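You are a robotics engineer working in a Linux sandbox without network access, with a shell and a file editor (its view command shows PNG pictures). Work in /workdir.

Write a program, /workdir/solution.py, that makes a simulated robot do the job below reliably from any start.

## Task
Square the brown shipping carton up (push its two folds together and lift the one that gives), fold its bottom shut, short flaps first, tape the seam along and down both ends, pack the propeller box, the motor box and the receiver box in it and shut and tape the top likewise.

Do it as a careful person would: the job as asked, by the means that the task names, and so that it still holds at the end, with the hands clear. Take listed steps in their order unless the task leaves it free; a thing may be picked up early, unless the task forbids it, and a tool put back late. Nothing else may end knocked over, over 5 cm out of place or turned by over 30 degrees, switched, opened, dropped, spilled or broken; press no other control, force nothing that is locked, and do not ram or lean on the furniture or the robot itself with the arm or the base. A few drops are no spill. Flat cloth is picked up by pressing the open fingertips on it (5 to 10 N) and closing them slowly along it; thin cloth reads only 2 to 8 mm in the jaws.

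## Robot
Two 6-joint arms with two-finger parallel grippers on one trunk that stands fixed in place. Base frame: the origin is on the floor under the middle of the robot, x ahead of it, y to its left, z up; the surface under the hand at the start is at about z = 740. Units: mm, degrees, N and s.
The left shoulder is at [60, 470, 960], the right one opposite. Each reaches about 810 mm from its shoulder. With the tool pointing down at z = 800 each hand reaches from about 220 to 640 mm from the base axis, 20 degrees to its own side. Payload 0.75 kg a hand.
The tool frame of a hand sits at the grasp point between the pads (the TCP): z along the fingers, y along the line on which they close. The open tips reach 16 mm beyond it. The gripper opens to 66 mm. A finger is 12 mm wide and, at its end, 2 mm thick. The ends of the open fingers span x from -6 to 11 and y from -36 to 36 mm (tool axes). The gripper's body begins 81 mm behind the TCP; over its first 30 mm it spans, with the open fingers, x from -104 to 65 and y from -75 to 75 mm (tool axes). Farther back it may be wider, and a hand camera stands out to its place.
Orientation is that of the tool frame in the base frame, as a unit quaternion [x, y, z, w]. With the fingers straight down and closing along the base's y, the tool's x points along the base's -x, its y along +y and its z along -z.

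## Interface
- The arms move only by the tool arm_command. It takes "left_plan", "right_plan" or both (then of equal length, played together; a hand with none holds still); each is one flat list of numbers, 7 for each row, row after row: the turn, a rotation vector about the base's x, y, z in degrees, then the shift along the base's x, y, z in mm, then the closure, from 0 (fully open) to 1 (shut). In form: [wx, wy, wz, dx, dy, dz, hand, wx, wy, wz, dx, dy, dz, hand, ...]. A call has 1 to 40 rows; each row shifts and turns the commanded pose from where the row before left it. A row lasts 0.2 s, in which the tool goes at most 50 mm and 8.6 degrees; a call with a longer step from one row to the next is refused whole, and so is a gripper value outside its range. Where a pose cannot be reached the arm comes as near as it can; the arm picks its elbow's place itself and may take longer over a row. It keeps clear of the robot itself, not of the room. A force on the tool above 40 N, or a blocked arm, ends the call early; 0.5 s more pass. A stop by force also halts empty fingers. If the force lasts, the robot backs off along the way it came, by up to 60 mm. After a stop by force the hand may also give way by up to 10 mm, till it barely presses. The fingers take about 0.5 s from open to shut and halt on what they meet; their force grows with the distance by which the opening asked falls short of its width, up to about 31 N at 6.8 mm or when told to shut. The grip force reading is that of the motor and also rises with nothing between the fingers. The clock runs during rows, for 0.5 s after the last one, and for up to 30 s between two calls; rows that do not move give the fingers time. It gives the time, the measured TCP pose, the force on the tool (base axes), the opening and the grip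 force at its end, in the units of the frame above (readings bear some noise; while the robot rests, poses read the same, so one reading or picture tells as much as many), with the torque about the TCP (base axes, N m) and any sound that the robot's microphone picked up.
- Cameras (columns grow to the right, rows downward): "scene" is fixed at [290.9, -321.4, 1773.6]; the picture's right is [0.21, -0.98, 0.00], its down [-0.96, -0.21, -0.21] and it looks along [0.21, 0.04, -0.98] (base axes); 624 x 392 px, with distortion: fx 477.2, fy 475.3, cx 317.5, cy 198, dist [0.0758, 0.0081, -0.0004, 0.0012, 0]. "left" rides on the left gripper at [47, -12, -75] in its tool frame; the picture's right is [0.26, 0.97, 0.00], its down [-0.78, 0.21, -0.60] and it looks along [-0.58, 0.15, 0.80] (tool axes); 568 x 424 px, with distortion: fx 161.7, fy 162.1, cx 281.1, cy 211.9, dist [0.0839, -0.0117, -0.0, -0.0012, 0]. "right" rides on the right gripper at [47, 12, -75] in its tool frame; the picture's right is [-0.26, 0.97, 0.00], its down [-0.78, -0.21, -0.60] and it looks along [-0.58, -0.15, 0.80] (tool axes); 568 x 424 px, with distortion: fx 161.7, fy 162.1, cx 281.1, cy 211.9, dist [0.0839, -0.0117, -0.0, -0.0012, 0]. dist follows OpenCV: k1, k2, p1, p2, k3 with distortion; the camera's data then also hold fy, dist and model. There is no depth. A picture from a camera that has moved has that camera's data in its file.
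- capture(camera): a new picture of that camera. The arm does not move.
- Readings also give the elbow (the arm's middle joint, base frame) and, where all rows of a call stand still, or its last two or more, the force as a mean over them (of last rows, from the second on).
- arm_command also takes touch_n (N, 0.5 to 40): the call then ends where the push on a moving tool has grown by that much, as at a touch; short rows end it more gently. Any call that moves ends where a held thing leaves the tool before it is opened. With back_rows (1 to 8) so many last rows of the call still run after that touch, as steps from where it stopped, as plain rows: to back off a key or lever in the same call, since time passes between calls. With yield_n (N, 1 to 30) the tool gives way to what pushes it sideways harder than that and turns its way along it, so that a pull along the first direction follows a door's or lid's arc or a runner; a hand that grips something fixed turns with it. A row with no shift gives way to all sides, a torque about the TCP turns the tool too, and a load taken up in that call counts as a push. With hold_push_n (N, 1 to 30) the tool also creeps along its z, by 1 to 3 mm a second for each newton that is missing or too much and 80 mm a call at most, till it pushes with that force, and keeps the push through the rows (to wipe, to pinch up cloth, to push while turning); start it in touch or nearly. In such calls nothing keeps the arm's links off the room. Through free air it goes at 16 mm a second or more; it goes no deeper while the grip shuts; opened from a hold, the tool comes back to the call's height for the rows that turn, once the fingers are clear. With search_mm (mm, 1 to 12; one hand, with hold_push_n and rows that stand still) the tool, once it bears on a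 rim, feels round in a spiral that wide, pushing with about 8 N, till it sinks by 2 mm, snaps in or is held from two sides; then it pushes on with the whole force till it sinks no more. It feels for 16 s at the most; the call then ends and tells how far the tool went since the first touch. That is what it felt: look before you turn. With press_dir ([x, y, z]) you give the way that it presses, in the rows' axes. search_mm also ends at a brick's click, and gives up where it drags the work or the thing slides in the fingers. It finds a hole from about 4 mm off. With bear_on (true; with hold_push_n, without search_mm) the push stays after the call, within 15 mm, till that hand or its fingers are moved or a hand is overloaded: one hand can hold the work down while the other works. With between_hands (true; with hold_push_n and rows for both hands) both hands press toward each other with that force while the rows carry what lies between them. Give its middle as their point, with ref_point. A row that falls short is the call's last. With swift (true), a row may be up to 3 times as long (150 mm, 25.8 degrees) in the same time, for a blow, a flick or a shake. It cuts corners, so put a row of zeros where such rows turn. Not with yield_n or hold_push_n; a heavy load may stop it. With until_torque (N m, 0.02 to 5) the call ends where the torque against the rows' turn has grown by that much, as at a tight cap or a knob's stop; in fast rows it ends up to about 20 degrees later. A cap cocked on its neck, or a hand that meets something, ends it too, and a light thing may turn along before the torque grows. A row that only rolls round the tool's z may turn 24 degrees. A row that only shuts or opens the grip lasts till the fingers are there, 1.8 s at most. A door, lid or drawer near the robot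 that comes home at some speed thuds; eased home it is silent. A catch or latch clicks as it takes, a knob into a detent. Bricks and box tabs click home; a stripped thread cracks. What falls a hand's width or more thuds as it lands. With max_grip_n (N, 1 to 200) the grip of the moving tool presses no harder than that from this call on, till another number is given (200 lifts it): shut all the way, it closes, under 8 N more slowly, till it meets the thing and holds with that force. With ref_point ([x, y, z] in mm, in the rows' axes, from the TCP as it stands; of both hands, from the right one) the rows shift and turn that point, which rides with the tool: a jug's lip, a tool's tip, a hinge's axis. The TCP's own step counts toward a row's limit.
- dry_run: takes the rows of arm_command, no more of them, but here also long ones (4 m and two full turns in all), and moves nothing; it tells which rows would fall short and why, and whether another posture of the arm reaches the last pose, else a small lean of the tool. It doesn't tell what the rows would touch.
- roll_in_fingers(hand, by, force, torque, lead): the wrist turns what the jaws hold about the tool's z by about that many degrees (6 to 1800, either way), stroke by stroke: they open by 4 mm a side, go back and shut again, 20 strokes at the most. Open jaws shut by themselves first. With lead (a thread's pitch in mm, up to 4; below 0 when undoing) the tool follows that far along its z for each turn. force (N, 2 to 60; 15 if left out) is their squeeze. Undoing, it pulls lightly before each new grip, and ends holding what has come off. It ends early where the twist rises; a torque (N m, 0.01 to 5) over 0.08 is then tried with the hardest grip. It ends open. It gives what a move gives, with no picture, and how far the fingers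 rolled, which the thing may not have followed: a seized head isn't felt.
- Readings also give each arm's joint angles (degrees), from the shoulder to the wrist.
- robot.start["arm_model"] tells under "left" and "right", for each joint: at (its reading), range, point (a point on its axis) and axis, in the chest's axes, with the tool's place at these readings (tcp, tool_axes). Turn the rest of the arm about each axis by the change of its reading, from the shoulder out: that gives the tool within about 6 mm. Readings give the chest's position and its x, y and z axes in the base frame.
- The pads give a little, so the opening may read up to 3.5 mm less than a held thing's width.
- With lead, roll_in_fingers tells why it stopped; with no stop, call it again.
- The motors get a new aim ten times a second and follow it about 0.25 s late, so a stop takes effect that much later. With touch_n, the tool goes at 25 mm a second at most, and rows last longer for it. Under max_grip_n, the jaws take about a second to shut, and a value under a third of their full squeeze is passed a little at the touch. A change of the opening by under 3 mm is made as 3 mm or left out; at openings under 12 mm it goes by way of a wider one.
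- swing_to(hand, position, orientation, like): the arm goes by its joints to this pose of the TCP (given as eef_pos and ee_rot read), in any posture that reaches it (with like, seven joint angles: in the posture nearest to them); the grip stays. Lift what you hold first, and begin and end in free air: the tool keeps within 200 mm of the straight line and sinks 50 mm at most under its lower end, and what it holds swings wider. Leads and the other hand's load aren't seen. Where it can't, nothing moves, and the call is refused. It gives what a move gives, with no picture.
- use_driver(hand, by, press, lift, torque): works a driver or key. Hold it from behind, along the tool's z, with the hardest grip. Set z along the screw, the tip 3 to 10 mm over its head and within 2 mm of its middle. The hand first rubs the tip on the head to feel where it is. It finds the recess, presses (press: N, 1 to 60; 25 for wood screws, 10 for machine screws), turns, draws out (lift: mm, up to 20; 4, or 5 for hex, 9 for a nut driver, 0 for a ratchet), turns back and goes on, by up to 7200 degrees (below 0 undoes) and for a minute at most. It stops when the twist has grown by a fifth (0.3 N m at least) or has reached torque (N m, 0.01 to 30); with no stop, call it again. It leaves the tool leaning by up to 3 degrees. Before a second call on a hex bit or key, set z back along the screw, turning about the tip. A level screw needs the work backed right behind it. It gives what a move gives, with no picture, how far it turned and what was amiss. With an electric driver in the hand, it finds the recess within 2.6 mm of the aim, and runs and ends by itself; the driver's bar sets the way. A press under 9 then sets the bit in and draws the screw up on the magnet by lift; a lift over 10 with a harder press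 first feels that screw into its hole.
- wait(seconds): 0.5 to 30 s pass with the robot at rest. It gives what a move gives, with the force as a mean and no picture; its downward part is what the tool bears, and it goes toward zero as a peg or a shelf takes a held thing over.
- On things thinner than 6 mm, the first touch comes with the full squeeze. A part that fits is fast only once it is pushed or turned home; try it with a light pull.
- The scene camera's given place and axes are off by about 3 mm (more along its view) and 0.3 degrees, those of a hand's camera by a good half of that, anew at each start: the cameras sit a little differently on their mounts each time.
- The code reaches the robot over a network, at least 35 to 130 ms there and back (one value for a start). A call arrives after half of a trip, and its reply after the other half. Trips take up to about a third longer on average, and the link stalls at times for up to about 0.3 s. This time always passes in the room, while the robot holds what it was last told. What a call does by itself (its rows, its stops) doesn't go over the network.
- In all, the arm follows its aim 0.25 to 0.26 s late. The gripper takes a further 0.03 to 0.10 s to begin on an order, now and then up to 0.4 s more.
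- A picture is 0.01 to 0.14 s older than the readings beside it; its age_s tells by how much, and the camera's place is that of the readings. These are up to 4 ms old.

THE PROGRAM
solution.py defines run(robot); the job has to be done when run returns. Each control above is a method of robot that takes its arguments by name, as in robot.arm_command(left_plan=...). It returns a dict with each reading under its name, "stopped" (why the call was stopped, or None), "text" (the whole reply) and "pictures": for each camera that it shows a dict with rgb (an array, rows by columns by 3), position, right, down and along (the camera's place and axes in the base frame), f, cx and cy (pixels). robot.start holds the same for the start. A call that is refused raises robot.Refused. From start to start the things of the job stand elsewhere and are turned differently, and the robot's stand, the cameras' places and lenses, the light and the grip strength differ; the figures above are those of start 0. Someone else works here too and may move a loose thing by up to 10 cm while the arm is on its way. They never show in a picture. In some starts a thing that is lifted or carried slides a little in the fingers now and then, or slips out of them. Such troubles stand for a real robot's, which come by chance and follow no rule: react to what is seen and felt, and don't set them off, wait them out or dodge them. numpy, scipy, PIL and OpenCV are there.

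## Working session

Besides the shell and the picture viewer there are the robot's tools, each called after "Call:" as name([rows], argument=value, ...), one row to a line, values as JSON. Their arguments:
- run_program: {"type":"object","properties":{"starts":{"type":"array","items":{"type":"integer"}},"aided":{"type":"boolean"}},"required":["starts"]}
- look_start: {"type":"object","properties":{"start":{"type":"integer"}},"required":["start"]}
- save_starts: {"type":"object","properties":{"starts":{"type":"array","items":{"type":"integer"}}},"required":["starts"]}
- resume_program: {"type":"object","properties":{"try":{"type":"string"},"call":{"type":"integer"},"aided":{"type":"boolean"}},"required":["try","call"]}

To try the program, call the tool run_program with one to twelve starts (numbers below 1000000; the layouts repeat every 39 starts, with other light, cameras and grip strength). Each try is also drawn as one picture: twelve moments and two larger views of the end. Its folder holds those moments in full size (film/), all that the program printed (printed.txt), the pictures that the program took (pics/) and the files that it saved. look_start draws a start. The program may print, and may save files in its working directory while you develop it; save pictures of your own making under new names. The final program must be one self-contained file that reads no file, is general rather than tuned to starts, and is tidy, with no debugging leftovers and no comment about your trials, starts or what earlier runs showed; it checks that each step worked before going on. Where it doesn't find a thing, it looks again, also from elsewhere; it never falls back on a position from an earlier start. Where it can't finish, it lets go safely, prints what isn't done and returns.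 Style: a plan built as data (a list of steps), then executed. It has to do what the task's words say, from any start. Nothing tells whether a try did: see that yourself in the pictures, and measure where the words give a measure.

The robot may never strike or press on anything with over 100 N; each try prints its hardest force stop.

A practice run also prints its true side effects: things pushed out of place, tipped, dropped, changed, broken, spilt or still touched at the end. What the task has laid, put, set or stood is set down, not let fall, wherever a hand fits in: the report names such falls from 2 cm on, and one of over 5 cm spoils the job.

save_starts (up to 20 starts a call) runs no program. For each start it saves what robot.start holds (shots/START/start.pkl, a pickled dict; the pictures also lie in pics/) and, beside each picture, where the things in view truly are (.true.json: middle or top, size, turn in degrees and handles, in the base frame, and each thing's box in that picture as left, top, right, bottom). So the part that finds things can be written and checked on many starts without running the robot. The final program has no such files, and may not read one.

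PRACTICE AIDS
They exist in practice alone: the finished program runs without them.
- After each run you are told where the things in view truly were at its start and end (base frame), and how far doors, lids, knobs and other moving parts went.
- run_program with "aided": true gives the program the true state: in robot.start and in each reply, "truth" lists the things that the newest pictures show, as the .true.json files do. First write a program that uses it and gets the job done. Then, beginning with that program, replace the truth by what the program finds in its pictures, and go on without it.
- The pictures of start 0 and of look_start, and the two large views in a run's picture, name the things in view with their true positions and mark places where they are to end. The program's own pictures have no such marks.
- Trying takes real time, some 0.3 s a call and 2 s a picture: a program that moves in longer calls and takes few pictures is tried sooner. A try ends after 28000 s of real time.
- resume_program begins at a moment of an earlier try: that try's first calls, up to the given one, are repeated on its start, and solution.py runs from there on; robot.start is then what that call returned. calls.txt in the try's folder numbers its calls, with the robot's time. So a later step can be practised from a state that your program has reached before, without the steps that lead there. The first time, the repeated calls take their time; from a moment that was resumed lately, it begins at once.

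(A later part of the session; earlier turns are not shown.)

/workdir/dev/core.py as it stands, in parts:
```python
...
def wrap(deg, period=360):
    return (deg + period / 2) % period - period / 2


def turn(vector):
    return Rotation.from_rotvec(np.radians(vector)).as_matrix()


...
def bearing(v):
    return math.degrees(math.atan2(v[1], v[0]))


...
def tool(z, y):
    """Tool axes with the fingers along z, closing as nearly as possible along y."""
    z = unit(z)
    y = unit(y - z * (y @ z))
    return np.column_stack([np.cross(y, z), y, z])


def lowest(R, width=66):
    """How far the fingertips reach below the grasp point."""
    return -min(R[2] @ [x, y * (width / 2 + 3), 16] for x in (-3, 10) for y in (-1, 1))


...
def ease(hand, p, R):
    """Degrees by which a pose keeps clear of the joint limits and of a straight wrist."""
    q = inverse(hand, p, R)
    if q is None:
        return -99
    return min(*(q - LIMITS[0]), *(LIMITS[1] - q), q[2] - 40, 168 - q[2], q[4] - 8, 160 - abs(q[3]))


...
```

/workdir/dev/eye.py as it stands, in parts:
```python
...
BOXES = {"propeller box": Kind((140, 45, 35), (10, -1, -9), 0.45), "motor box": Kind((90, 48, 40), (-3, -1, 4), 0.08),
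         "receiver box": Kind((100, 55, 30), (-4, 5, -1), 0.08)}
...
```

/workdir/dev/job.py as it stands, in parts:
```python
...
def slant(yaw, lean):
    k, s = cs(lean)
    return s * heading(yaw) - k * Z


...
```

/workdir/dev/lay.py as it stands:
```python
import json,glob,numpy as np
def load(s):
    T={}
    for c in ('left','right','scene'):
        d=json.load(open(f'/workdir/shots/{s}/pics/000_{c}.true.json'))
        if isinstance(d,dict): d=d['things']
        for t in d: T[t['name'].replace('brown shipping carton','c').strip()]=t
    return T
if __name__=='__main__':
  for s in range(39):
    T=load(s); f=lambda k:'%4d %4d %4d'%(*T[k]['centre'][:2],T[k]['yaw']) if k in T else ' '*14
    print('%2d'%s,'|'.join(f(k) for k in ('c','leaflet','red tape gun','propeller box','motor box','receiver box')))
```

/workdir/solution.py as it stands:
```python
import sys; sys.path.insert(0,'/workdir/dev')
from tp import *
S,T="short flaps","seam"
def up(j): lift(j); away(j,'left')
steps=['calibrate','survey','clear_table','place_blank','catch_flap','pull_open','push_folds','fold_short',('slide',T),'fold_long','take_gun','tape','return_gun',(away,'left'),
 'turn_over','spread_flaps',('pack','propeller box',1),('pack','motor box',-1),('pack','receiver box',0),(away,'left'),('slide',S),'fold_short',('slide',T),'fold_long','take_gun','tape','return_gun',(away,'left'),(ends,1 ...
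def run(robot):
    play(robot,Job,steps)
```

```bash
cd /workdir; sed -n 361,721p dev/job.py
```

```text
        self.loads["left"] = []
        body.move(left=way[2::-1], speed=18)
        self.robot.tr('left'); print('   ', self.robot.truth.get(name))  #D

    # ------------------------------------------------------------ squaring up

    def place_blank(self):
        """Drag the flat carton to where both hands reach it."""
        body, goal = self.body, self.station("flat")
        for _ in range(4):
            if apart(self.see_blank(), goal) < 14:
                return
            places, solids = np.linspace(self.flat, goal, 5), self.obstacles()
            ways = [[pressing(at(place, TABLE + 12) + turn(Z * place[2]) @ [100, 25, 0], place[2] + swing, lean) for place in places]
                    for lean in (10, 0, 20, 30) for swing in (90, 110, 130, 70, 50)]
            way = max(ways, key=lambda way: min(20, *(room("right", p, R, solids) for p, R, _ in way)))
            p, R, grip = way[0]
            self.travel(right=(p + 60 * Z, R, grip))
            body.go(right=(p + 10 * Z,), speed=18, within=4)
            body.move(right=[(p,), (p, None, None, -18 * Z)], speed=5)
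            body.move(right=way[1:], speed=14)
            body.move(right=[body.shift("right", 0, None, NO_PUSH), body.shift("right", 60 * Z)], speed=20)
            self.flat = goal
            self.travel(right=AWAY["right"], within=99)
        raise Trouble("the flat carton does not follow the fingers")

    def opening_grips(self, x, y, yaw, rise, lift, angle, back_bend, front_bend, pull):
        axes = carton_axes(yaw, rise)
        u, n, h = axes.T
        k, s = cs(angle)
        across = SHORT * (k * u + s * h)
        origin = at(A([x + self.ahead / 2, y, 0]) - across / 2, TABLE + lift + (HINGE_LONG + FLAP) * cs(rise)[1])
        hinge = origin - HINGE_LONG * n
        front = flap_grip(hinge + self.FRONT_AT * u + 2 * h, axes, -1, front_bend, self.FRONT_FAN, self.REACH)
        back = flap_grip(hinge + (self.BACK_AT - SHORT) * u + across + 5 * h, axes, 1, back_bend, self.BACK_FAN, self.REACH)
        force = pull * (k * h - s * u)
        return (*front, None, -force), (*back, None, force)

    def catch_flap(self):
        body = self.body
        flat = self.see_blank()
        origin, axes = at(flat, TABLE), carton_axes(flat[2])
        u, n, _ = axes.T
        spot, hold, _ = reaching("left", origin + 125 * u + 15 * n + 12 * Z)
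        hinge = origin + self.BACK_AT * u - HINGE_LONG * n + 11 * Z
        R = flap_grip(hinge, axes, 1, 62, self.BACK_FAN, 0)[1]
        near_tip = TIP * R[:, 2] + SPAN / 2 * R[:, 1]
        start = at(hinge - (FLAP + 7) * n - near_tip, TABLE + lowest(R))
        body.go(left=(spot + 90 * Z, hold, 0), right=(start + 110 * Z, R, 0), by_joints=True, within=9)
        body.go(left=(spot + 10 * Z,), right=(start + 10 * Z,), within=4)
        body.move(left=[(spot,), (spot, None, None, -15 * Z)], right=[(start,), (start, None, None, -3 * Z)], speed=6)
        start[2] = body["right"].p[2]
        body.move(left=(None, None, None, -15 * Z - 2 * n),
                  right=[(start + 2 * Z, None, None, NO_PUSH), (start + 8 * n + 3.5 * Z,), (start + 10 * n + 5 * Z, None, None, 3 * n)], speed=4)
        self.robot.tr('right')
        for bend, depth in ((10, 6), (25, 8), (40, 10), (55, 12), (66, 14)):
            k, s = cs(bend)
            edge = hinge + FLAP * (s * Z - k * n)
            push = 2.5 * (k * n - s * Z) + min(4, bend / 7) * (k * Z + s * n)
            body.move(left=(None, None, None, -15 * Z - (push @ n) * n), right=(edge + depth * R[:, 2] - near_tip, None, None, push), speed=9)
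            self.robot.tr('right')
        p, R = flap_grip(hinge, axes, 1, 62, self.BACK_FAN, self.REACH)
        body.move(right=(p, R, 1), speed=9, hold=2)
        self.robot.tr('right', 'scene')
        if body["right"].width < 1.5:
            raise Trouble("the flap slipped off the finger")

    def pull_open(self):
        body = self.body
        back_off = level(SHOULDER["left"] - body["left"].p)
        body.move(left=[body.shift("left", 0, None, NO_PUSH), body.shift("left", 30 * Z + 30 * back_off),
                        body.shift("left", 150 * Z + 130 * back_off)], right=body.shift("right", 0, None, NO_PUSH))
        (p, R, *_), back = self.opening_grips(345, -85, -88, 45, 2, 2, 42, 0, 0)
        body.go(left=(p - 150 * R[:, 2], R, 0.45), by_joints=True, within=9)
        body.go(right=back, speed=20)
        body.go(left=(p - 55 * R[:, 2], R, 0.45))
        body.go(left=(p,), speed=12)
        body.move(left=(None, None, 1), hold=3)
        self.robot.tr('left')
        stages = [self.opening_grips(*stage) for stage in (
            (338, -82, -92, 50, 10, 10, 35, 0, 1), (335, -80, -97, 55, 16, 20, 30, 0, 2), (335, -80, -105, 64, 20, 33, 27, 3, 3),
            (335, -80, -112, 72, 20, 45, 25, 5, 3), (340, -75, -121, 82, 20, 58, 22, 8, 3), (350, -70, -131, 90, 18, 75, 20, 10, 3),
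            (360, -65, -142, 90, 18, 92, 20, 12, 3), (365, -60, -148, 90, 18, 104, 20, 12, 3), (370, -55, -140, 90, 16, 88, 20, 6, 1),
            (375, -50, -131, 90, 12, 74, 20, 2, 0), (375, -50, -131, 90, 1, 74, 20, 2, 0))]
        for part in (stages[:8], stages[8:]):
            body.move(left=[front for front, _ in part], right=[back for _, back in part], speed=12)
            self.robot.tr()
        body.move(left=(None, None, 0.5), right=(None, None, 0.5), hold=3)
        body.move(**{hand: body.shift(hand, -45 * body[hand].R[:, 2]) for hand in HANDS}, speed=15)
        body.go(**AWAY, by_joints=True, within=99)
        self.robot.tr()

    def see_carton(self, guess, spread=(20, 20, 8, 10, 8, 8, 8, 8)):
        fit = match(lambda values: standing(values, self.upright), guess, spread, [(self.eyes.look(), 0, 0)], windows=(20, 14, 10, 6, 4, 3, 2))
        print('   carton', fit.values, round(fit.share, 2)); match.share = fit.share
        self.carton = fit.values
        return fit.values

    def fold_grips(self, middle, diagonal, angle, depth, width, push):
        k, s = cs(angle)
        across = A([LONG + SHORT * k, SHORT * s])
        e, bisector = heading(diagonal), heading(diagonal - bearing(across) + angle / 2)
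        grips = {}
        for hand, side in SIDE.items():
            R = leaning(side * bisector, 65, np.cross(side * bisector, Z))
            tips = at(middle, TABLE + FLAP + HINGE_LONG) - side * (e * norm(across) / 2 - depth * bisector)
            grips[hand] = tips - TIP * R[:, 2], R, 1 - width / SPAN, side * push * e
        return grips

    def push_folds(self, guess=(375, -50, -131, 66, 0, 0, -23, 0)):
        body, end, goal = self.body, self.station("short flaps") + 36 * Z, 131
        self.see_carton(guess + self.ahead / 2 * np.eye(8)[0])
        for attempt in range(4):
            x, y, yaw, rest = self.carton[:4]
            if rest > 88:
                break
            k, s = cs(rest)
            start = A([x, y, yaw + bearing([LONG + SHORT * k, SHORT * s])])
            width = 24 + (rest - 63) * 0.6
            if attempt == 0:
                body.go(**self.fold_grips(start, start[2], rest, -45, width, 0), by_joints=True, within=5)
            body.go(**self.fold_grips(start, start[2], rest, -8, width, 0), speed=15, within=3)
            stages = []
            for share in np.linspace(0, 1, 6):
                angle = rest + share * (goal - rest)
                k, s = cs(angle)
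                force = min(550, 16 * (angle - rest)) * math.hypot(LONG + SHORT * k, SHORT * s) / (LONG * SHORT * s)
                k, s = cs(angle / 2)
                reach, place = width / 2 / cs(rest / 2)[1] + share, start + share * (end - start)
                stages.append(self.fold_grips(place, place[2], angle, reach * k - 8, 2 * reach * s, force))
            body.move(**{hand: [stage[hand] for stage in stages] for hand in HANDS}, speed=8)
            self.robot.tr()
            body.move(**self.fold_grips(end, end[2], 88, -10, 48, 0), speed=10)
            body.go(**self.fold_grips(end, end[2], 88, -45, 48, 0), speed=20, within=99)
            self.robot.tr()
            goal += (90 - self.see_carton(A([*end[:2], end[2] - 35, 88, *self.carton[4:]]))[3]) / 0.9
        body.go(**AWAY, by_joints=True, within=99)

    def fold_short(self, goal=160):
        body = self.body
        x, y, yaw, _, *flaps = self.carton
        middle = A([x, y, TABLE + HINGE_LONG + (0 if self.upright else FLAP)])
        ways = {}
        for hand, side in SIDE.items():
            inward = side * heading(yaw)
            hinge = middle - inward * LONG / 2 + HINGE_SHORT * Z + 3 * heading(yaw + 90)
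            ways[hand] = []
            for bend, reach, lean in ((-12, 70, 25), (0, 70, 25), (15, 70, 25), (30, 69, 25), (45, 67, 25), (65, 64, 25), (85, 60, 25),
                                      (105, 57, 23), (130, 55, 15), (goal, 55, 2)):
                k, s = cs(bend)
                normal = s * Z - k * inward
                R = leaning(inward, lean, heading(yaw - 90))
                tip = hinge + reach * (k * Z + s * inward) + (BOARD + 1 + 5.5 * abs(R[:, 0] @ normal)) * normal
                push = np.clip(bend / 35, 0, 1) * 240 / reach * (-normal - 0.6 * max(k, 0) * Z)
                ways[hand].append((tip - R @ [3.5, 0, TIP], R, 0, push))
        self.travel(**{hand: (way[0][0] + 32 * Z, way[0][1], way[0][2]) for hand, way in ways.items()})
        body.go(**{hand: way[0] for hand, way in ways.items()}, speed=20)
        body.move(**{hand: way[1:] for hand, way in ways.items()}, speed=9, hold=20)
        self.robot.tr()
        body.move(**{hand: [way[8][:3] + (way[8][3] / 2,), way[7][:3] + (NO_PUSH,), way[6][:3], (way[6][0] + 75 * Z,)] for hand, way in ways.items()}, speed=14)
        self.carton[[5, 7]] = 90
        self.travel(**AWAY, within=99)
        self.robot.tr()
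        self.see_carton(self.carton)

    def slide(self, station):
        """Take the open carton along the table by its back flap."""
        body = self.body
        height, bend = TABLE + 2 * HINGE_LONG + (0 if self.upright else FLAP), -self.carton[6]

        def grip(place, fan, reach=72):
            x, y, yaw = place
            hinge = A([x, y, height]) + (SHORT + BOARD) / 2 * heading(yaw + 90)
            return flap_grip(hinge, carton_axes(yaw, 90), 1, bend, fan, reach)

        goal = self.station(station)
        places = np.linspace(self.carton[:3], goal, 5)
        fan = max(range(0, 50, 5), key=lambda fan: min(25, *(ease("right", *grip(place, fan)) for place in places)) - fan / 20)
        print('   fan', fan)
        self.travel(right=(*grip(places[0], fan, 112), 0))
        body.go(right=grip(places[0], fan), speed=15)
        body.move(right=(None, None, 1), hold=3)
        if body["right"].width < 1.5:
            raise Trouble("the fingers missed the flap")
        body.move(right=[grip(place, fan) for place in places[1:]], speed=16)
        self.robot.tr()
        body.move(right=(None, None, 0.3), hold=2)
        body.move(right=grip(goal, fan, 112), speed=20)
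        self.carton[:3] = goal
        self.travel(right=AWAY["right"], within=99)
        self.see_carton(self.carton)
        self.robot.tr()

    def fold_long(self):
        body = self.body
        x, y, yaw, _, front, _, back, _ = self.carton
        rim_middle = A([x, y, TABLE + 2 * HINGE_LONG + (0 if self.upright else FLAP)])
        self.top, across = rim_middle + BOARD * Z, heading(yaw + 90)

        def on_flap(inward, bend, reach):
            k, s = cs(bend)
            normal = s * Z - k * inward
            return rim_middle + 42 * heading(yaw) - inward * SHORT / 2 + reach * (k * Z + s * inward) + BOARD * normal, normal

        def left(bend, reach, force):
            spot, normal = on_flap(across, bend, reach)
            R = leaning(across, 42 + max(bend, 0) / 9, heading(yaw + 180))
            return spot + 16 * heading(yaw) + 6.5 * abs(R[:, 0] @ normal) * normal - R @ [3.5, 0, TIP], R, 0, -force * normal

        def right(bend, reach, force):
            spot, normal = on_flap(-across, bend, reach)
            R = leaning(-across, 42 - bend / 4, -across)
            return spot - R @ [3.5, 35, TIP], R, 0, -force * normal

        brace = left(0, -14, 0)
        start = right(back - 14, 66, 0)
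        self.travel(left=(brace[0] - 40 * across, *brace[1:3]), right=(start[0] + 25 * across, *start[1:3]))
        body.go(left=(brace[0] - 6 * across,), right=start, speed=20)
        body.move(left=brace, right=right(back - 3, 66, 0), speed=5)
        steps = ((back + 15, 66, 2.5), (back + 30, 66, 4.5), (35, 64, 5.5), (55, 62, 6), (75, 59, 6.5), (90, 57, 7))
        for part in (steps[:3], steps[3:]):
            body.move(left=[left(0, -14, force * cs(bend)[0]) for bend, _, force in part], right=[right(*step) for step in part], speed=9)
            self.robot.tr()
        hook = right(90, 57, 10)
        body.move(left=[(brace[0] - 22 * across,), left(front - 14, 70, 0)], right=hook, speed=14)
        steps = ((front, 70, 0), (15, 70, 2.5), (30, 70, 5), (45, 72, 5.5), (58, 80, 5), (70, 89, 4.5), (81, 95, 4.5), (90, 97, 5))
        for part in (steps[:3], steps[3:5], steps[5:]):
            body.move(left=[left(*step) for step in part],
                      right=[(*hook[:3], hook[3] - force * cs(bend)[0] * across) for bend, _, force in part], speed=9)
            self.robot.tr()
            if type(self.robot.r).__name__ != 'Fake' and norm(body['left'].p - body['left'].goal[0]) > 22: raise Trouble('jam')
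        body.move(left=(None, None, None, -13 * Z), right=(None, None, None, NO_PUSH))
        body.move(right=body.shift("right", 80 * Z + 40 * across), speed=20)
        self.carton[4:] = 90
        self.travel(right=AWAY["right"], within=99)
        self.top[:2] = self.see_carton(self.carton, (8, 8, 3, 2, 0, 0, 0, 0))[:2]
        self.robot.tr('scene', 'left')

    def take_gun(self):
        body, arm = self.body, self.body["right"]
        for _ in range(4):
            place = self.gun
            over = easy_gun_way(place)[0]
            self.travel(right=(*over, 0), within=5)
            if apart(place, self.see_gun()) < 20 and norm(arm.p - over[0]) < 20:
                break
        self.gun_way = way = easy_gun_way(self.gun)
        body.go(right=way[0], speed=12)
        body.go(right=way[1], speed=12)
        body.move(right=(None, None, 1), hold=4)
        if not 17 < arm.width < 30:
            raise Trouble("the fingers missed the gun's handle")
        arm.weight, arm.point = (-GUN_TOOL.T @ GUN_GRIP, 6 * Z), GUN_TOOL.T @ (ROLLER - GUN_GRIP)
        self.loads["right"], self.slip = [placed(GUN, -GUN_TOOL.T @ GUN_GRIP, GUN_TOOL.T)], np.zeros(6)
        body.move(right=way[2:], speed=9)
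        self.feel_gun()

    def feel_gun(self):
        """See how the gun sits in the fingers. Returns where its roller is."""
        arm, view = self.body["right"], self.eyes.look("right")

        def pose(slip):
            axes = arm.R @ (turn(slip[3:]) @ GUN_TOOL).T
            return arm.p - axes @ (GUN_GRIP + slip[:3]), axes

        slip, share = match_gun(view, pose, self.slip, A([8, 1.5, 6, 4, 10, 5.0]), (40, 25, 12, 6, 3, 2))
        if share > 0.15:
            self.slip = slip
        p, axes = pose(self.slip)
        self.robot.gun(p, axes, slip, share)
        return p + axes @ ROLLER

    def roller_at(self, along, up, pitch, forward_push=0, upward_push=0):
        travel = heading(self.carton[2])
        roller = self.top + along * travel + up * Z + self.drift * np.cross(Z, travel)
        pose = gun_pose(roller, travel, pitch, GUN_GRIP + self.slip[:3], turn(self.slip[3:]) @ GUN_TOOL)
        return *pose, None, forward_push * travel + upward_push * Z

    def roll(self, way):
        """Lead the roller along a way, keeping it on the seam. Returns what was heard."""
        heard = []
        for step in way:
            self.body.move(right=self.roller_at(*step), speed=8)
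            heard.append(self.body.heard)
            self.drift -= 0.6 * (self.feel_gun() - self.top) @ heading(self.carton[2] + 90)
        return heard

    def tape(self):
        body, self.drift = self.body, 0
        across = heading(self.carton[2] + 90)
        p, R, *_ = self.roller_at(-160, -60, 88)
        self.travel(right=(p + 130 * across + 40 * Z, R))
        body.go(right=(p,), speed=20, within=3)
        self.feel_gun()
        body.go(right=self.roller_at(-146, -60, 88), speed=8)
        self.roll(START_WALL)
        aside = -66 * heading(self.carton[2] + 90) - 30 * heading(self.carton[2])
        body.move(left=[body.shift("left", *step) for step in (
            (0, None, NO_PUSH), (18 * Z,), (18 * Z + aside,), (aside,), (aside, None, -14 * Z))], speed=14)
        self.roll(SEAM + END_WALL)
        for step in CUT:
            if "snap" in self.roll([step])[0]:
                break
        p, R, *_ = self.roller_at(160, 50, 50)
        body.move(right=[self.roller_at(160, -45, 55), (p, R), (p + 130 * across + 20 * Z,)], speed=14)
        self.robot.tr()
        body.move(left=[body.shift("left", 0, None, NO_PUSH), body.shift("left", 60 * Z + aside / 2)], speed=20)

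    def return_gun(self):
        body, arm = self.body, self.body["right"]
        way = self.gun_way
        self.travel(right=way[-1])
        body.move(right=way[-2:0:-1], speed=9)
        arm.weight, arm.point, self.loads["right"] = (NO_PUSH, NO_PUSH), NO_PUSH, []
        body.move(right=(None, None, 0.2), hold=3)
        body.move(right=way[0], speed=15)
        self.travel(right=AWAY["right"], within=99)
        print('   ', self.robot.tr().get('red tape gun'))

    def turn_over(self):
        body = self.body
        place = self.see_carton(self.carton, (8, 8, 3, 2, 0, 0, 0, 0))[:3]
        station, end = self.station("turning"), self.station("packing")
        self.travel(**wall_grips(place, 856, 0, gap=40))
        body.go(**wall_grips(place, 856, 0, gap=6), speed=12)
        body.move(**together([wall_grips(place, 856, 0), wall_grips(place, 856, 0, 10)]), speed=3, hold=1)
        self.robot.tr()
        body.move(**together([wall_grips(place, 885, 0, 10), wall_grips(station, 930, 0, 10)]), speed=14)
        self.robot.tr()
        body.move(**together([wall_grips(station, 930, roll, 10) for roll in range(15, 181, 15)]), speed=16)
        self.robot.tr()
        body.move(**together([wall_grips(end, 840, 180, 10), wall_grips(end, 813, 180, 10)]), speed=10)
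        self.robot.tr()
        body.move(**together([wall_grips(end, 813, 180), wall_grips(end, 822, 180, gap=40)]), speed=10)
        self.upright, self.carton = True, A([*end, 180 - self.carton[3], 0, 0, 0, 0])
        self.travel(**AWAY, within=99)
        self.see_carton(self.carton)
        self.robot.tr()

    def spread_flaps(self, goal=62):
        body = self.body
        x, y, yaw = self.carton[:3]
        stages = []
        for bend, reach, lean in ((-20, 68, 28), (-4, 68, 26), (13, 68, 24), (30, 66, 20), (45, 64, 16), (goal, 62, 14)):
            k, s = cs(bend)
            stages.append({})
            for hand, side in SIDE.items():
                outward = -side * heading(yaw + 90)
                normal, R = s * Z - k * outward, leaning(-outward, lean, np.cross(outward, Z))
                tip = A([x, y, TABLE + 2 * HINGE_LONG + BOARD]) + SHORT / 2 * outward + reach * (k * Z + s * outward)
                push = -np.clip(bend / 30, 0, 1) * 330 / reach * normal
                stages[-1][hand] = tip + 6 * abs(R[:, 0] @ normal) * normal - R @ [3.5, 0, TIP], R, 0, push
        self.travel(**{hand: (p + 45 * Z, R, 0) for hand, (p, R, *_) in stages[0].items()})
        body.go(**stages[0], speed=15)
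        body.move(**together(stages[1:]), speed=9, hold=3)
        self.robot.tr()
        body.move(**{hand: [stages[3][hand][:3] + (NO_PUSH,), stages[1][hand], (stages[1][hand][0] + 45 * Z,)] for hand in HANDS}, speed=14)
        self.carton[[4, 6]] = -goal / 2
        self.travel(**AWAY, within=99)
        self.see_carton(self.carton)
        self.robot.tr()
```

```bash
cd /workdir; cat /tmp/f.py; cat /tmp/all.sh; cat dev/L; python3 dev/lay.py
```

```text
"""offline run on a layout with perfect sight: f.py start [ahead]"""
import sys; sys.path.insert(0,'/workdir'); sys.path.insert(0,'/workdir/dev')
from rig import *; from job import *
import solution, lay, job, eye
n=int(sys.argv[1]); T=lay.load(n); F=Fake(n); V=View(F.start['pictures']['scene'])
pl=lambda k:A([*T[k]['centre'][:2],T[k]['yaw']],float)
def blank_(s):
    if s.flat is None: s.flat=pl('c') if 'c' in T else find_blank(V)
    return s.flat
Job.see_blank=blank_
def sb(s,name,v=None): return s.boxes.setdefault(name,pl(name))
Job.see_box=sb
def sg(s,v=None):
    if s.gun is None: s.gun=pl('red tape gun') if 'red tape gun' in T else A([460,-560,10.])
    return s.gun
Job.see_gun=sg
def sc(s,g,*a,**k): s.carton=A(g,float); return s.carton
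Job.see_carton=sc
Eyes.calibrate=lambda *a:None
match.share=1
job.match_gun=lambda v,p,x,*a:(x,1)
job.table_edges=lambda v:eye.table_edges(V)
play(F,Job,solution.steps[:int(sys.argv[2])] if sys.argv[2:] else solution.steps)
echo ${S:-$(seq 0 38)} | tr " " "\n" | xargs -P2 -I{} sh -c "python3 /tmp/f.py {} $1 > /tmp/f{}.txt 2>&1"
for s in ${S:-$(seq 0 38)}; do awk -v s=$s '/^==/{st=$2} /hh /{ if($2<hh||!n){hh=$2;hs=st}; if($4<pl||!n){pl=$4;ps=st}; n++} /Trouble|Error/{e=$0; es=st} /^\[/{t=$2} END{print s, "hh",hh,hs,"plat",pl,ps,t,es,e}' /tmp/f$s.txt; done | cut -c1-170
#!/bin/bash
# print the newest log
d=$(ls -d /workdir/runs/* | tail -1); echo $d; cut -c1-${W:-170} $d/log.txt | ${@:-cat}; tail -5 $d/printed.txt
 0  500 -244  -83|              |              | 535  101 -159| 435  -39   26| 573  -38   43
 1               | 768 -207  -92| 469 -577  -13| 562    2  134| 302  178   98| 421  115  -75
 2  258 -121  -90| 692 -157  -99|              | 397  203 -120| 384   37  -34| 506  179   78
 3  435 -105  -90|              | 454 -546   10| 366  231  173| 383  107  136| 547  195   80
 4  358 -122  -87|              |              | 416  124  -74| 606   73  113| 527  243   96
 5  362 -232  -94| 635 -267  -91| 430 -654   -4| 382    4 -169| 323  141  172| 560   62  -45
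 6               |              |              | 485  119   67| 343  237   54| 508  262  -89
 7  358  -87  -90|              |              | 438  136  -81| 307  244 -111| 588  163  159
 8  373 -100  -83|              | 442 -481   -2| 433  250   83| 303  112 -103| 563  161   32
 9  385 -105  -90| 764 -190  -90| 404 -546   10| 475  112  -89| 356  182  141| 572  143  165
10  385 -105  -90|              |              | 390  145  -94| 300  200   53| 486  185 -112
11  385 -155  -90|              |              | 352  101 -176| 560   49  -13| 532  158  -23
12  294 -168  -80| 688 -273  -94| 448 -584   -2| 337  178 -175| 315   19  -15| 489   26  166
13               |              |              | 380   19  176| 617   86  -80| 528  121  110
14               | 714 -290  -90| 354 -646   10| 340   45  -94| 250   88  174| 457  116  125
15               |              |              | 469  169  -21| 322  -17   43| 492    5  -28
16  445 -147  -95|              |              | 420   72   91| 560  254  120| 617   50   80
17  466 -110  -71|              |              | 450   97   18| 419  249 -151| 604  183  -37
18  421 -167 -111|              |              | 399  107   74| 306  102   93| 524   64 -119
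19  388 -232  -64| 742 -264  -86|              | 390  180  -94| 323  -34   45| 631   69 -146
20  369   26  -88| 751 -116  -73|              | 461  244   28| 336  242   80| 619  235 -159
21               |              | 442 -565    8| 563   48  -73| 343   32   65| 571  180 -161
22  336  -79 -102|              | 475 -531  -15| 423  168   67| 226  160 -127| 558  172  -63
23  435 -155  -90|              | 454 -596   10| 389   32 -167| 342  157   57| 540   30 -108
24  400 -160  -94|              |              | 335   30    0| 320  174   79| 479  129  -58
25  496  -22  -94|              |              | 405  236 -135| 308   76 -116| 609  184  -19
26  459  -86  -75|              |              | 460  173  167| 307  135  -66| 650  148    3
27               |              |              | 384  261  -29| 317  114   51| 652  129   80
28  292 -133  -76|              |              | 397  110  -96| 302  191   69| 511   20  180
29  435 -155  -90|              |              | 376  180    4| 456   53   74| 642   71  -21
30  434 -237 -124|              |              | 404   62  -57| 296   14  -94| 587   74   39
31  416  -46  -87|              |              | 431  207 -108| 327  258   94| 642  177  137
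32               |              |              | 370  -14  135| 412  165  -30| 542  161  -66
33  388 -110  -74|              |              | 333  144 -135| 518  236  153| 558   74  175
34               | 756 -202  -95| 557 -583   34| 536   84   -4| 310   94  -62| 563  183  -37
35  327 -186  -90| 710 -172  -89|              | 414  185   87| 315   72   92| 497   21  102
36               |              |              | 655  156  -73| 520   51   27| 526  170  171
37  412 -127  -75|              |              | 481  236  -87| 380  141  101| 542   84   57
38               |              |              | 473  -43   79| 351   70  -85| 576  -28  -62
```

```bash
cd /workdir; ls runs | tail -8; grep -n -A95 "== turn_over" runs/069_start9/log.txt | cut -c1-210 | grep -v route
```

```text
068_start2
068_start22
068_start5
068_start7
069_start0
069_start23
069_start31
069_start9
313:== turn_over
314-   carton [ 369.  -104.6 -199.2   88.    90.    90.    90.    90. ] 0.87
316-[258 410s]  L p[415 34 846] e[-1 2 -9] r[2 0 0] F[-8 6 5] w66
317-[259 411s]  L p[417 32 854] e[0 -1 -1] r[0 0 0] F[-5 2 2] w66
319-[260 417s]  R p[316 -244 856] e[-5 -3 0] r[-2 2 0] F[2 0 2] w66
320-[261 418s]  L p[404 0 853] e[-1 0 -2] r[0 0 0] F[-7 7 5] w66 R p[332 -210 857] e[0 -1 2] r[0 1 0] F[-3 -2 5] w66
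321-[262 420s]  L p[405 -6 854] e[1 0 -1] r[0 0 0] F[-2 16 2] w66 R p[337 -204 860] e[3 -1 5] r[0 0 0] F[-8 -12 -5] w66
322-    truth [401.0, -25.0, 877.0] 161.0 90 BBF=90 fBF=90 LBF=94 RBF=95 BW=92 LW=88 RW=88
323-[264 423s]  L p[399 72 924] e[-1 -3 -6] r[0 0 0] F[8 5 -7] w66 R p[403 -138 929] e[3 -3 0] r[0 1 0] F[-6 -13 4] w66
324-    truth [403.0, 52.0, 946.0] -180.0 90 BBF=90 fBF=90 LBF=94 RBF=95 BW=92 LW=88 RW=88
325-[266 431s]  L p[403 73 931] e[3 -1 -5] r[0 1 0] F[9 5 -7] w66 R p[401 -135 933] e[1 -1 -3] r[2 2 0] F[9 -7 -7] w66
326-    truth [401.0, 53.0, 902.0] 0.0 87 BBF=90 fBF=90 LBF=92 RBF=91 BW=92 LW=88 RW=88
327-[268 434s]  L p[382 102 822] e[2 -2 3] r[-1 0 0] F[-6 12 7] w66 R p[381 -105 819] e[1 -2 0] r[2 1 0] F[-5 -14 5] w66
328-    truth [381.0, 83.0, 792.0] 0.0 89 BBF=90 fBF=90 LBF=91 RBF=91 BW=92 LW=88 RW=88
329-[270 436s]  L p[382 143 826] e[2 -1 -2] r[-1 0 0] F[5 -3 -8] w66 R p[375 -143 826] e[-5 1 -2] r[1 1 0] F[5 3 -10] w66
331-[271 443s]  L p[238 438 1053] e[-2 -2 3] r[-1 0 -1] F[4 -1 3] w66
333-[272 450s]  R p[237 -438 1052] e[-3 2 2] r[0 2 2] F[5 1 3] w66
334-   carton [ 382.4    1.3 -180.4   91.5    1.5    4.4    0.3    0.9] 0.91
335-    truth [379.0, 84.0, 792.0] 0.0 90 
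336-   saved 274
337-== spread_flaps
339-[275 454s]  L p[383 63 963] e[0 -1 -5] r[0 1 -1] F[-5 8 1] w66
341-[276 458s]  R p[375 -62 959] e[-7 -1 -9] r[-1 2 1] F[-6 -7 -1] w66
342-[277 460s]  R p[382 -62 963] e[0 -1 -5] r[-1 1 0] F[2 3 -4] w66
343-[278 461s]  L p[382 64 920] e[-1 0 -3] r[0 0 0] F[2 -2 4] w66 R p[380 -63 924] e[-2 -1 2] r[0 0 0] F[1 1 4] w66
344-[279 462s]  L p[383 63 921] e[0 0 -1] r[0 0 0] F[-1 1 -5] w66 R p[383 -62 922] e[1 -1 0] r[0 0 0] F[-7 -7 0] w66
345-[280 466s]  L p[380 140 891] e[-3 1 -3] r[0 0 0] F[0 -4 6] w66 R p[380 -137 891] e[-2 1 -2] r[0 0 0] F[2 4 6] w66
346-    truth [376.0, 87.0, 792.0] 0.0 90 BBF=90 fBF=90 LBF=90 RBF=91 BTF=-64 fTF=-65 BW=92 LW=88 RW=88
347-[282 469s]  L p[383 81 969] e[0 1 -4] r[0 0 0] F[1 -1 -7] w66 R p[383 -77 970] e[1 1 -2] r[0 0 0] F[1 2 -6] w66
349-[283 472s]  L p[240 440 1051] e[0 0 1] r[0 -1 0] F[5 -1 3] w66
351-[284 476s]  R p[243 -442 1057] e[3 -2 7] r[0 -2 0] F[5 1 2] w66
352-   carton [ 379.7    2.5 -180.2   91.9  -29.7    6.5  -31.3    0.9] 0.88
353-    truth [376.0, 87.0, 792.0] 0.0 90 BTF=-31 fTF=-32
354-   saved 286
355-== pack propeller box 1
357-[287 480s]  L p[426 293 836] e[-2 3 -1] r[0 0 0] F[-5 4 2] w66
358-   box propeller box [414.5 292.4   0.8] 0.84 [[414.0, 291.0, 757.0], 1.0]
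359-[289 481s]  L p[428 294 796] e[-2 1 -1] r[0 0 0] F[1 -1 4] w66
360-[290 482s]  L p[430 292 797] e[0 0 0] r[0 0 0] F[-6 4 2] w66
361-[291 483s]  L p[428 294 766] e[-2 1 -1] r[0 0 0] F[-1 -1 4] w66
362-[292 485s]  L p[430 293 766] e[0 0 -1] r[0 0 0] F[-5 4 1] w43
363-[293 486s]  L p[430 291 836] e[0 -1 -1] r[0 0 0] F[1 0 -7] w43
365-[294 491s]  L p[368 -13 969] e[-2 0 -3] r[0 1 0] F[-9 13 -4] w43
366-[295 494s]  L p[338 -10 812] e[0 2 -3] r[0 0 0] F[-8 10 2] w43
367-[296 495s]  L p[338 -12 813] e[1 0 -2] r[0 0 0] F[-2 3 -4] w43
368-[297 497s]  L p[325 -12 780] e[1 0 -2] r[0 0 0] F[3 -3 1] w43
369-[298 498s]  L p[323 -12 778] e[0 0 -4] r[0 0 0] F[1 -1 1] w66
370-[299 501s]  L p[371 -13 967] e[1 0 -5] r[0 0 0] F[1 -1 -5] w66
371-    truth [376.0, 87.0, 792.0] 0.0 90 BBF=90 fBF=90 LBF=90 RBF=91 BTF=-31 fTF=-32 BW=92 LW=88 RW=88
372-    {'name': 'propeller box', 'centre': [313.0, 2.0, 765.0], 'size': [140.0, 45.0, 35.0], 'yaw': -89.0, 'tilt': 0, 'foot_top_z': [747.0, 782.0]}
373-   saved 300
374-== pack motor box -1
376-[301 506s]  L p[264 287 845] e[4 -3 3] r[0 0 0] F[2 -1 3] w66
377-[302 507s]  L p[260 292 843] e[0 2 1] r[0 0 0] F[7 -5 -3] w66
378-   box motor box [281.  289.2   0. ] 0.98 [[282.0, 288.0, 760.0], -180.0]
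379-[304 508s]  L p[260 291 803] e[-1 1 1] r[0 0 0] F[2 -2 4] w66
380-[305 510s]  L p[260 290 773] e[-1 1 1] r[0 0 0] F[-4 2 4] w66
381-[306 511s]  L p[262 288 773] e[1 -1 1] r[0 0 0] F[-3 2 4] w47
382-[307 512s]  L p[261 289 840] e[0 0 -2] r[0 0 0] F[0 0 -8] w47
384-[308 516s]  L p[388 -20 972] e[-1 -3 -5] r[-1 0 0] F[-9 13 -3] w47
385-[309 517s]  L p[391 -18 974] e[2 0 -3] r[0 0 0] F[-9 9 -6] w47
386-[310 520s]  L p[419 -17 821] e[-1 0 1] r[0 0 0] F[1 -2 3] w47
387-[311 522s]  L p[433 -19 787] e[0 -1 -1] r[0 0 0] F[-7 9 2] w47
388-[312 523s]  L p[434 -19 787] e[0 -2 0] r[0 0 0] F[-6 8 4] w66
389-[313 526s]  L p[393 -18 975] e[3 0 -2] r[0 -1 1] F[-10 13 -3] w66
390-    truth [376.0, 87.0, 792.0] 0.0 90 BBF=90 fBF=90 LBF=90 RBF=90 BTF=-31 fTF=-32 BW=92 LW=88 RW=88
391-    {'name': 'motor box', 'centre': [441.0, 1.0, 767.0], 'size': [90.0, 48.0, 40.0], 'yaw': -95.0, 'tilt': 0, 'foot_top_z': [747.0, 787.0]}
392-   saved 314
393-== pack receiver box 0
395-[315 530s]  L p[571 289 832] e[2 -1 0] r[0 -1 0] F[2 -1 3] w66
396-   box receiver box [548.9 290.5   0.9] 1.0 [[548.0, 289.0, 755.0], -179.0]
397-[317 532s]  L p[569 290 793] e[0 -1 1] r[0 -1 0] F[2 0 3] w66
398-[318 533s]  L p[570 290 763] e[1 -1 1] r[0 0 0] F[-8 3 4] w66
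399-[319 534s]  L p[570 290 763] e[1 -1 1] r[0 0 0] F[-1 0 6] w53
400-[320 536s]  L p[568 291 826] e[-1 0 -6] r[0 1 0] F[2 1 -7] w53
402-[321 541s]  L p[380 -18 965] e[0 -1 -2] r[0 1 0] F[-1 2 1] w53
403-[322 543s]  L p[379 -16 811] e[-1 2 -1] r[0 1 -1] F[1 -2 2] w53
404-[323 545s]  L p[378 -19 773] e[-2 -1 2] r[0 0 0] F[-1 0 5] w53
405-[324 546s]  L p[378 -17 770] e[-2 0 -1] r[0 0 0] F[-3 3 3] w66
406-[325 550s]  L p[380 -19 960] e[0 -1 -7] r[0 0 0] F[2 -2 -5] w66
407-    truth [377.0, 87.0, 792.0] 0.0 90 BBF=90 fBF=90 LBF=90 RBF=90 BTF=-31 fTF=-32 BW=92 LW=88 RW=88
408-    {'name': 'receiver box', 'centre': [377.0, 1.0, 759.0], 'size': [100.0, 55.0, 30.0], 'yaw': 90.0, 'tilt': 0, 'foot_top_z': [744.0, 774.0]}
```

```bash
cd /workdir; grep -n "truth\|^==" runs/069_start9/log.txt | cut -c1-150 | sed -n '22,62p;75,120p'
```

```text
158:    truth [289.0, 86.0, 876.0] -135.0 90 BBF=-24 BW=88 LW=92 RW=92
162:== fold_short
172:    truth [294.0, 90.0, 876.0] -134.0 90 BBF=-24 LBF=159 RBF=160 BW=92 LW=88 RW=88
178:    truth [294.0, 90.0, 876.0] -134.0 90 BBF=-24 LBF=94 RBF=95 LW=88 RW=88
181:== slide seam
190:    truth [400.0, -24.0, 876.0] 161.0 88 BBF=-25 LBF=94 RBF=95 BW=92 LW=88 RW=88
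196:    truth [400.0, -27.0, 876.0] 161.0 90 BBF=-25 LBF=94 RBF=95 BW=92 LW=88 RW=88
198:== fold_long
207:    truth [400.0, -26.0, 876.0] 161.0 90 BBF=37 LBF=94 RBF=95 BW=92 LW=88 RW=88
209:    truth [400.0, -26.0, 876.0] 161.0 90 BBF=90 LBF=94 RBF=95 BW=92 LW=88 RW=88
212:    truth [400.0, -26.0, 876.0] 161.0 90 BBF=90 fBF=26 LBF=94 RBF=95 BW=92 LW=88 RW=88
214:    truth [400.0, -26.0, 876.0] 161.0 90 BBF=90 fBF=58 LBF=94 RBF=95 BW=92 LW=88 RW=88
216:    truth [399.0, -27.0, 876.0] 161.0 90 BBF=90 fBF=87 LBF=94 RBF=95 BW=92 LW=88 RW=88
222:    truth [400.0, -26.0, 876.0] 161.0 90 BBF=90 fBF=87 LBF=94 RBF=95 BW=92 LW=88 RW=88
224:== take_gun
240:== tape
294:    truth [400.0, -26.0, 876.0] 161.0 90 BBF=90 fBF=90 LBF=94 RBF=95 BW=92 LW=88 RW=88
298:== return_gun
306:    truth [400.0, -26.0, 876.0] 161.0 90 BBF=90 fBF=90 LBF=94 RBF=95 BW=92 LW=88 RW=88
309:== away left
313:== turn_over
322:    truth [401.0, -25.0, 877.0] 161.0 90 BBF=90 fBF=90 LBF=94 RBF=95 BW=92 LW=88 RW=88
324:    truth [403.0, 52.0, 946.0] -180.0 90 BBF=90 fBF=90 LBF=94 RBF=95 BW=92 LW=88 RW=88
326:    truth [401.0, 53.0, 902.0] 0.0 87 BBF=90 fBF=90 LBF=92 RBF=91 BW=92 LW=88 RW=88
328:    truth [381.0, 83.0, 792.0] 0.0 89 BBF=90 fBF=90 LBF=91 RBF=91 BW=92 LW=88 RW=88
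335:    truth [379.0, 84.0, 792.0] 0.0 90 
337:== spread_flaps
346:    truth [376.0, 87.0, 792.0] 0.0 90 BBF=90 fBF=90 LBF=90 RBF=91 BTF=-64 fTF=-65 BW=92 LW=88 RW=88
353:    truth [376.0, 87.0, 792.0] 0.0 90 BTF=-31 fTF=-32
355:== pack propeller box 1
371:    truth [376.0, 87.0, 792.0] 0.0 90 BBF=90 fBF=90 LBF=90 RBF=91 BTF=-31 fTF=-32 BW=92 LW=88 RW=88
374:== pack motor box -1
390:    truth [376.0, 87.0, 792.0] 0.0 90 BBF=90 fBF=90 LBF=90 RBF=90 BTF=-31 fTF=-32 BW=92 LW=88 RW=88
393:== pack receiver box 0
407:    truth [377.0, 87.0, 792.0] 0.0 90 BBF=90 fBF=90 LBF=90 RBF=90 BTF=-31 fTF=-32 BW=92 LW=88 RW=88
410:== away left
414:== slide short flaps
422:    truth [290.0, 90.0, 792.0] 47.0 90 BBF=90 fBF=90 LBF=90 RBF=90 BTF=-33 fTF=-32 BW=92 LW=88 RW=88
428:    truth [290.0, 90.0, 792.0] 47.0 90 fTF=-32
430:== fold_short
437:    truth [291.0, 92.0, 792.0] 46.0 90 BBF=90 fBF=90 LBF=90 RBF=90 BTF=-31 fTF=-32 LTF=131 RTF=127 BW=92 LW=88 RW=88
504:== tape
564:    truth [298.0, -7.0, 792.0] 0.0 90 BBF=90 fBF=90 LBF=90 RBF=90 fTF=-24 LTF=-18 RTF=75 BW=90 LW=90 RW=90
568:== return_gun
576:    truth [298.0, -7.0, 792.0] 0.0 90 BBF=90 fBF=90 LBF=90 RBF=90 fTF=-24 LTF=-8 RTF=75 BW=90 LW=90 RW=90
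579:== away left
583:== ends 1 -1
587:    truth [306.0, -44.0, 793.0] 4.0 90 BBF=90 fBF=90 LBF=90 RBF=90 fTF=-3 LTF=-38 RTF=75 BW=91 LW=89 RW=89
593:    truth [306.0, -44.0, 793.0] 4.0 90 BBF=90 fBF=90 LBF=90 RBF=90 fTF=-3 RTF=75 BW=91 LW=89 RW=89
```

```bash
cd /workdir; cat dev/lay.py; cat > /tmp/far.py <<'E'
import sys; sys.path.insert(0,'/workdir/dev')
from job import *
import lay
def grip(foot,yaw,size,lean,along,tilt):
    axes=turn(Z*yaw)
    R=axes@turn(X*tilt)@tool(slant(0,lean),Y)
    p=foot+axes@[along,0,size[2]-8]
    p[2]=max(p[2],TABLE+3+lowest(R))
    return p,R
for n in range(39):
    T=lay.load(n); out=''
    for name,k in BOXES.items():
        t=T[name]; foot=at(t['centre'],TABLE); L=k.size[0]
        def best(leans,tilts,alongs):
            return max((ease('left',*grip(foot,t['yaw']+f,k.size,l,a,ti)),l,ti,a) for f in (0,180) for l in leans for ti in tilts for a in alongs)
        a=best((0,10,20,30),(0,),(0,))
        if a[0]<5:
            b=best((0,10,20,30,40,50),(0,),(0,-(L/2-25))); c=best((0,10,20,30,40,50),(-12,0,12),(0,-(L/2-25)))
            d=foot-SHOULDER['left']
            out+=f" | {name[:4]} r{norm(d[:2]):.0f} a{abs(wrap(t['yaw']-bearing(d),180)):.0f} steep {b[0]:.0f} tilt {c[0]:.0f} {c[1:]}"
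    if out: print(n,out)
E
python3 /tmp/far.py
```

```text
import json,glob,numpy as np
def load(s):
    T={}
    for c in ('left','right','scene'):
        d=json.load(open(f'/workdir/shots/{s}/pics/000_{c}.true.json'))
        if isinstance(d,dict): d=d['things']
        for t in d: T[t['name'].replace('brown shipping carton','c').strip()]=t
    return T
if __name__=='__main__':
  for s in range(39):
    T=load(s); f=lambda k:'%4d %4d %4d'%(*T[k]['centre'][:2],T[k]['yaw']) if k in T else ' '*14
    print('%2d'%s,'|'.join(f(k) for k in ('c','leaflet','red tape gun','propeller box','motor box','receiver box')))
0  | moto r632 a80 steep -99 tilt 2 (20, -12, -20.0) | rece r722 a88 steep -99 tilt -99 (50, 12, 0)
1  | prop r686 a3 steep 15 tilt 15 (30, 12, -45.0)
4  | moto r675 a31 steep 12 tilt 15 (40, 12, -20.0)
13  | moto r677 a45 steep 4 tilt 10 (40, 12, -20.0)
16  | rece r698 a63 steep -99 tilt -99 (50, 12, 0)
18  | rece r617 a78 steep -18 tilt 12 (10, 12, -25.0)
19  | rece r698 a69 steep -99 tilt -99 (50, 12, 0)
23  | rece r651 a65 steep -19 tilt 7 (30, 12, -25.0)
26  | rece r672 a32 steep 12 tilt 15 (50, -12, -25.0)
27  | rece r683 a70 steep -99 tilt -99 (50, 12, 0)
29  | rece r706 a13 steep 9 tilt 11 (40, -12, -25.0)
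30  | rece r659 a76 steep -99 tilt -20 (20, -12, -25.0)
36  | prop r673 a45 steep 8 tilt 14 (40, 12, -45.0) | moto r622 a69 steep -0 tilt 13 (20, -12, -20.0)
37  | rece r618 a84 steep -99 tilt 9 (10, 12, -25.0)
38  | prop r659 a50 steep 8 tilt 15 (30, 12, -45.0) | rece r717 a18 steep 7 tilt 8 (40, 12, -25.0)
```

```bash
cd /workdir; cat runs/0[4-6]*/log.txt | grep -E '^\[[0-9]+ [0-9]+s\] [a-zA-Z]' | sed -E 's/^\[[0-9]+ [0-9]+s\] //; s/ [LR] p\[.*//; s/[0-9]+/N/g' | sort | uniq -c | sort -rn | head -20; for s in 9 23; do grep -E "LBF=(159|160|9[0-9]|10)" runs/069_start$s/log.txt | head -3; done; tail -12 runs/069_start31/printed.txt | cut -c1-600; ls runs/069_start31
```

```text
     32 rip
     13 stopped in row N (right hand): the force on the tool passed 
      4 stopped in row N (right hand): the arm was blocked (hand on 
      3 snap
      1 stopped in row N (right hand): the held thing left the tool;
      1 stopped in row N (right hand): the arm was blocked; the comm
      1 stopped in row N (left hand): the held thing left the tool; 
      1 stopped in row N (left hand): the force on the tool passed i
      1 stopped in row N (left hand): the force on the tool passed 
      1 rip, rip
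    truth [294.0, 90.0, 876.0] -134.0 90 BBF=-24 LBF=159 RBF=160 BW=92 LW=88 RW=88
    truth [294.0, 90.0, 876.0] -134.0 90 BBF=-24 LBF=94 RBF=95 LW=88 RW=88
    truth [400.0, -24.0, 876.0] 161.0 88 BBF=-25 LBF=94 RBF=95 BW=92 LW=88 RW=88
    truth [289.0, 91.0, 876.0] -133.0 90 BBF=-23 LBF=159 RBF=159 BW=92 LW=88 RW=88
    truth [289.0, 91.0, 876.0] -133.0 90 BBF=-23 LBF=94 RBF=94 LW=88 RW=88
    truth [400.0, -18.0, 878.0] 161.0 89 BBF=-25 LBF=94 RBF=94 BW=92 LW=88 RW=88
18.pkl
24.pkl
calls.txt
film
film.png
log.txt
pics
printed.txt
solution.py
```

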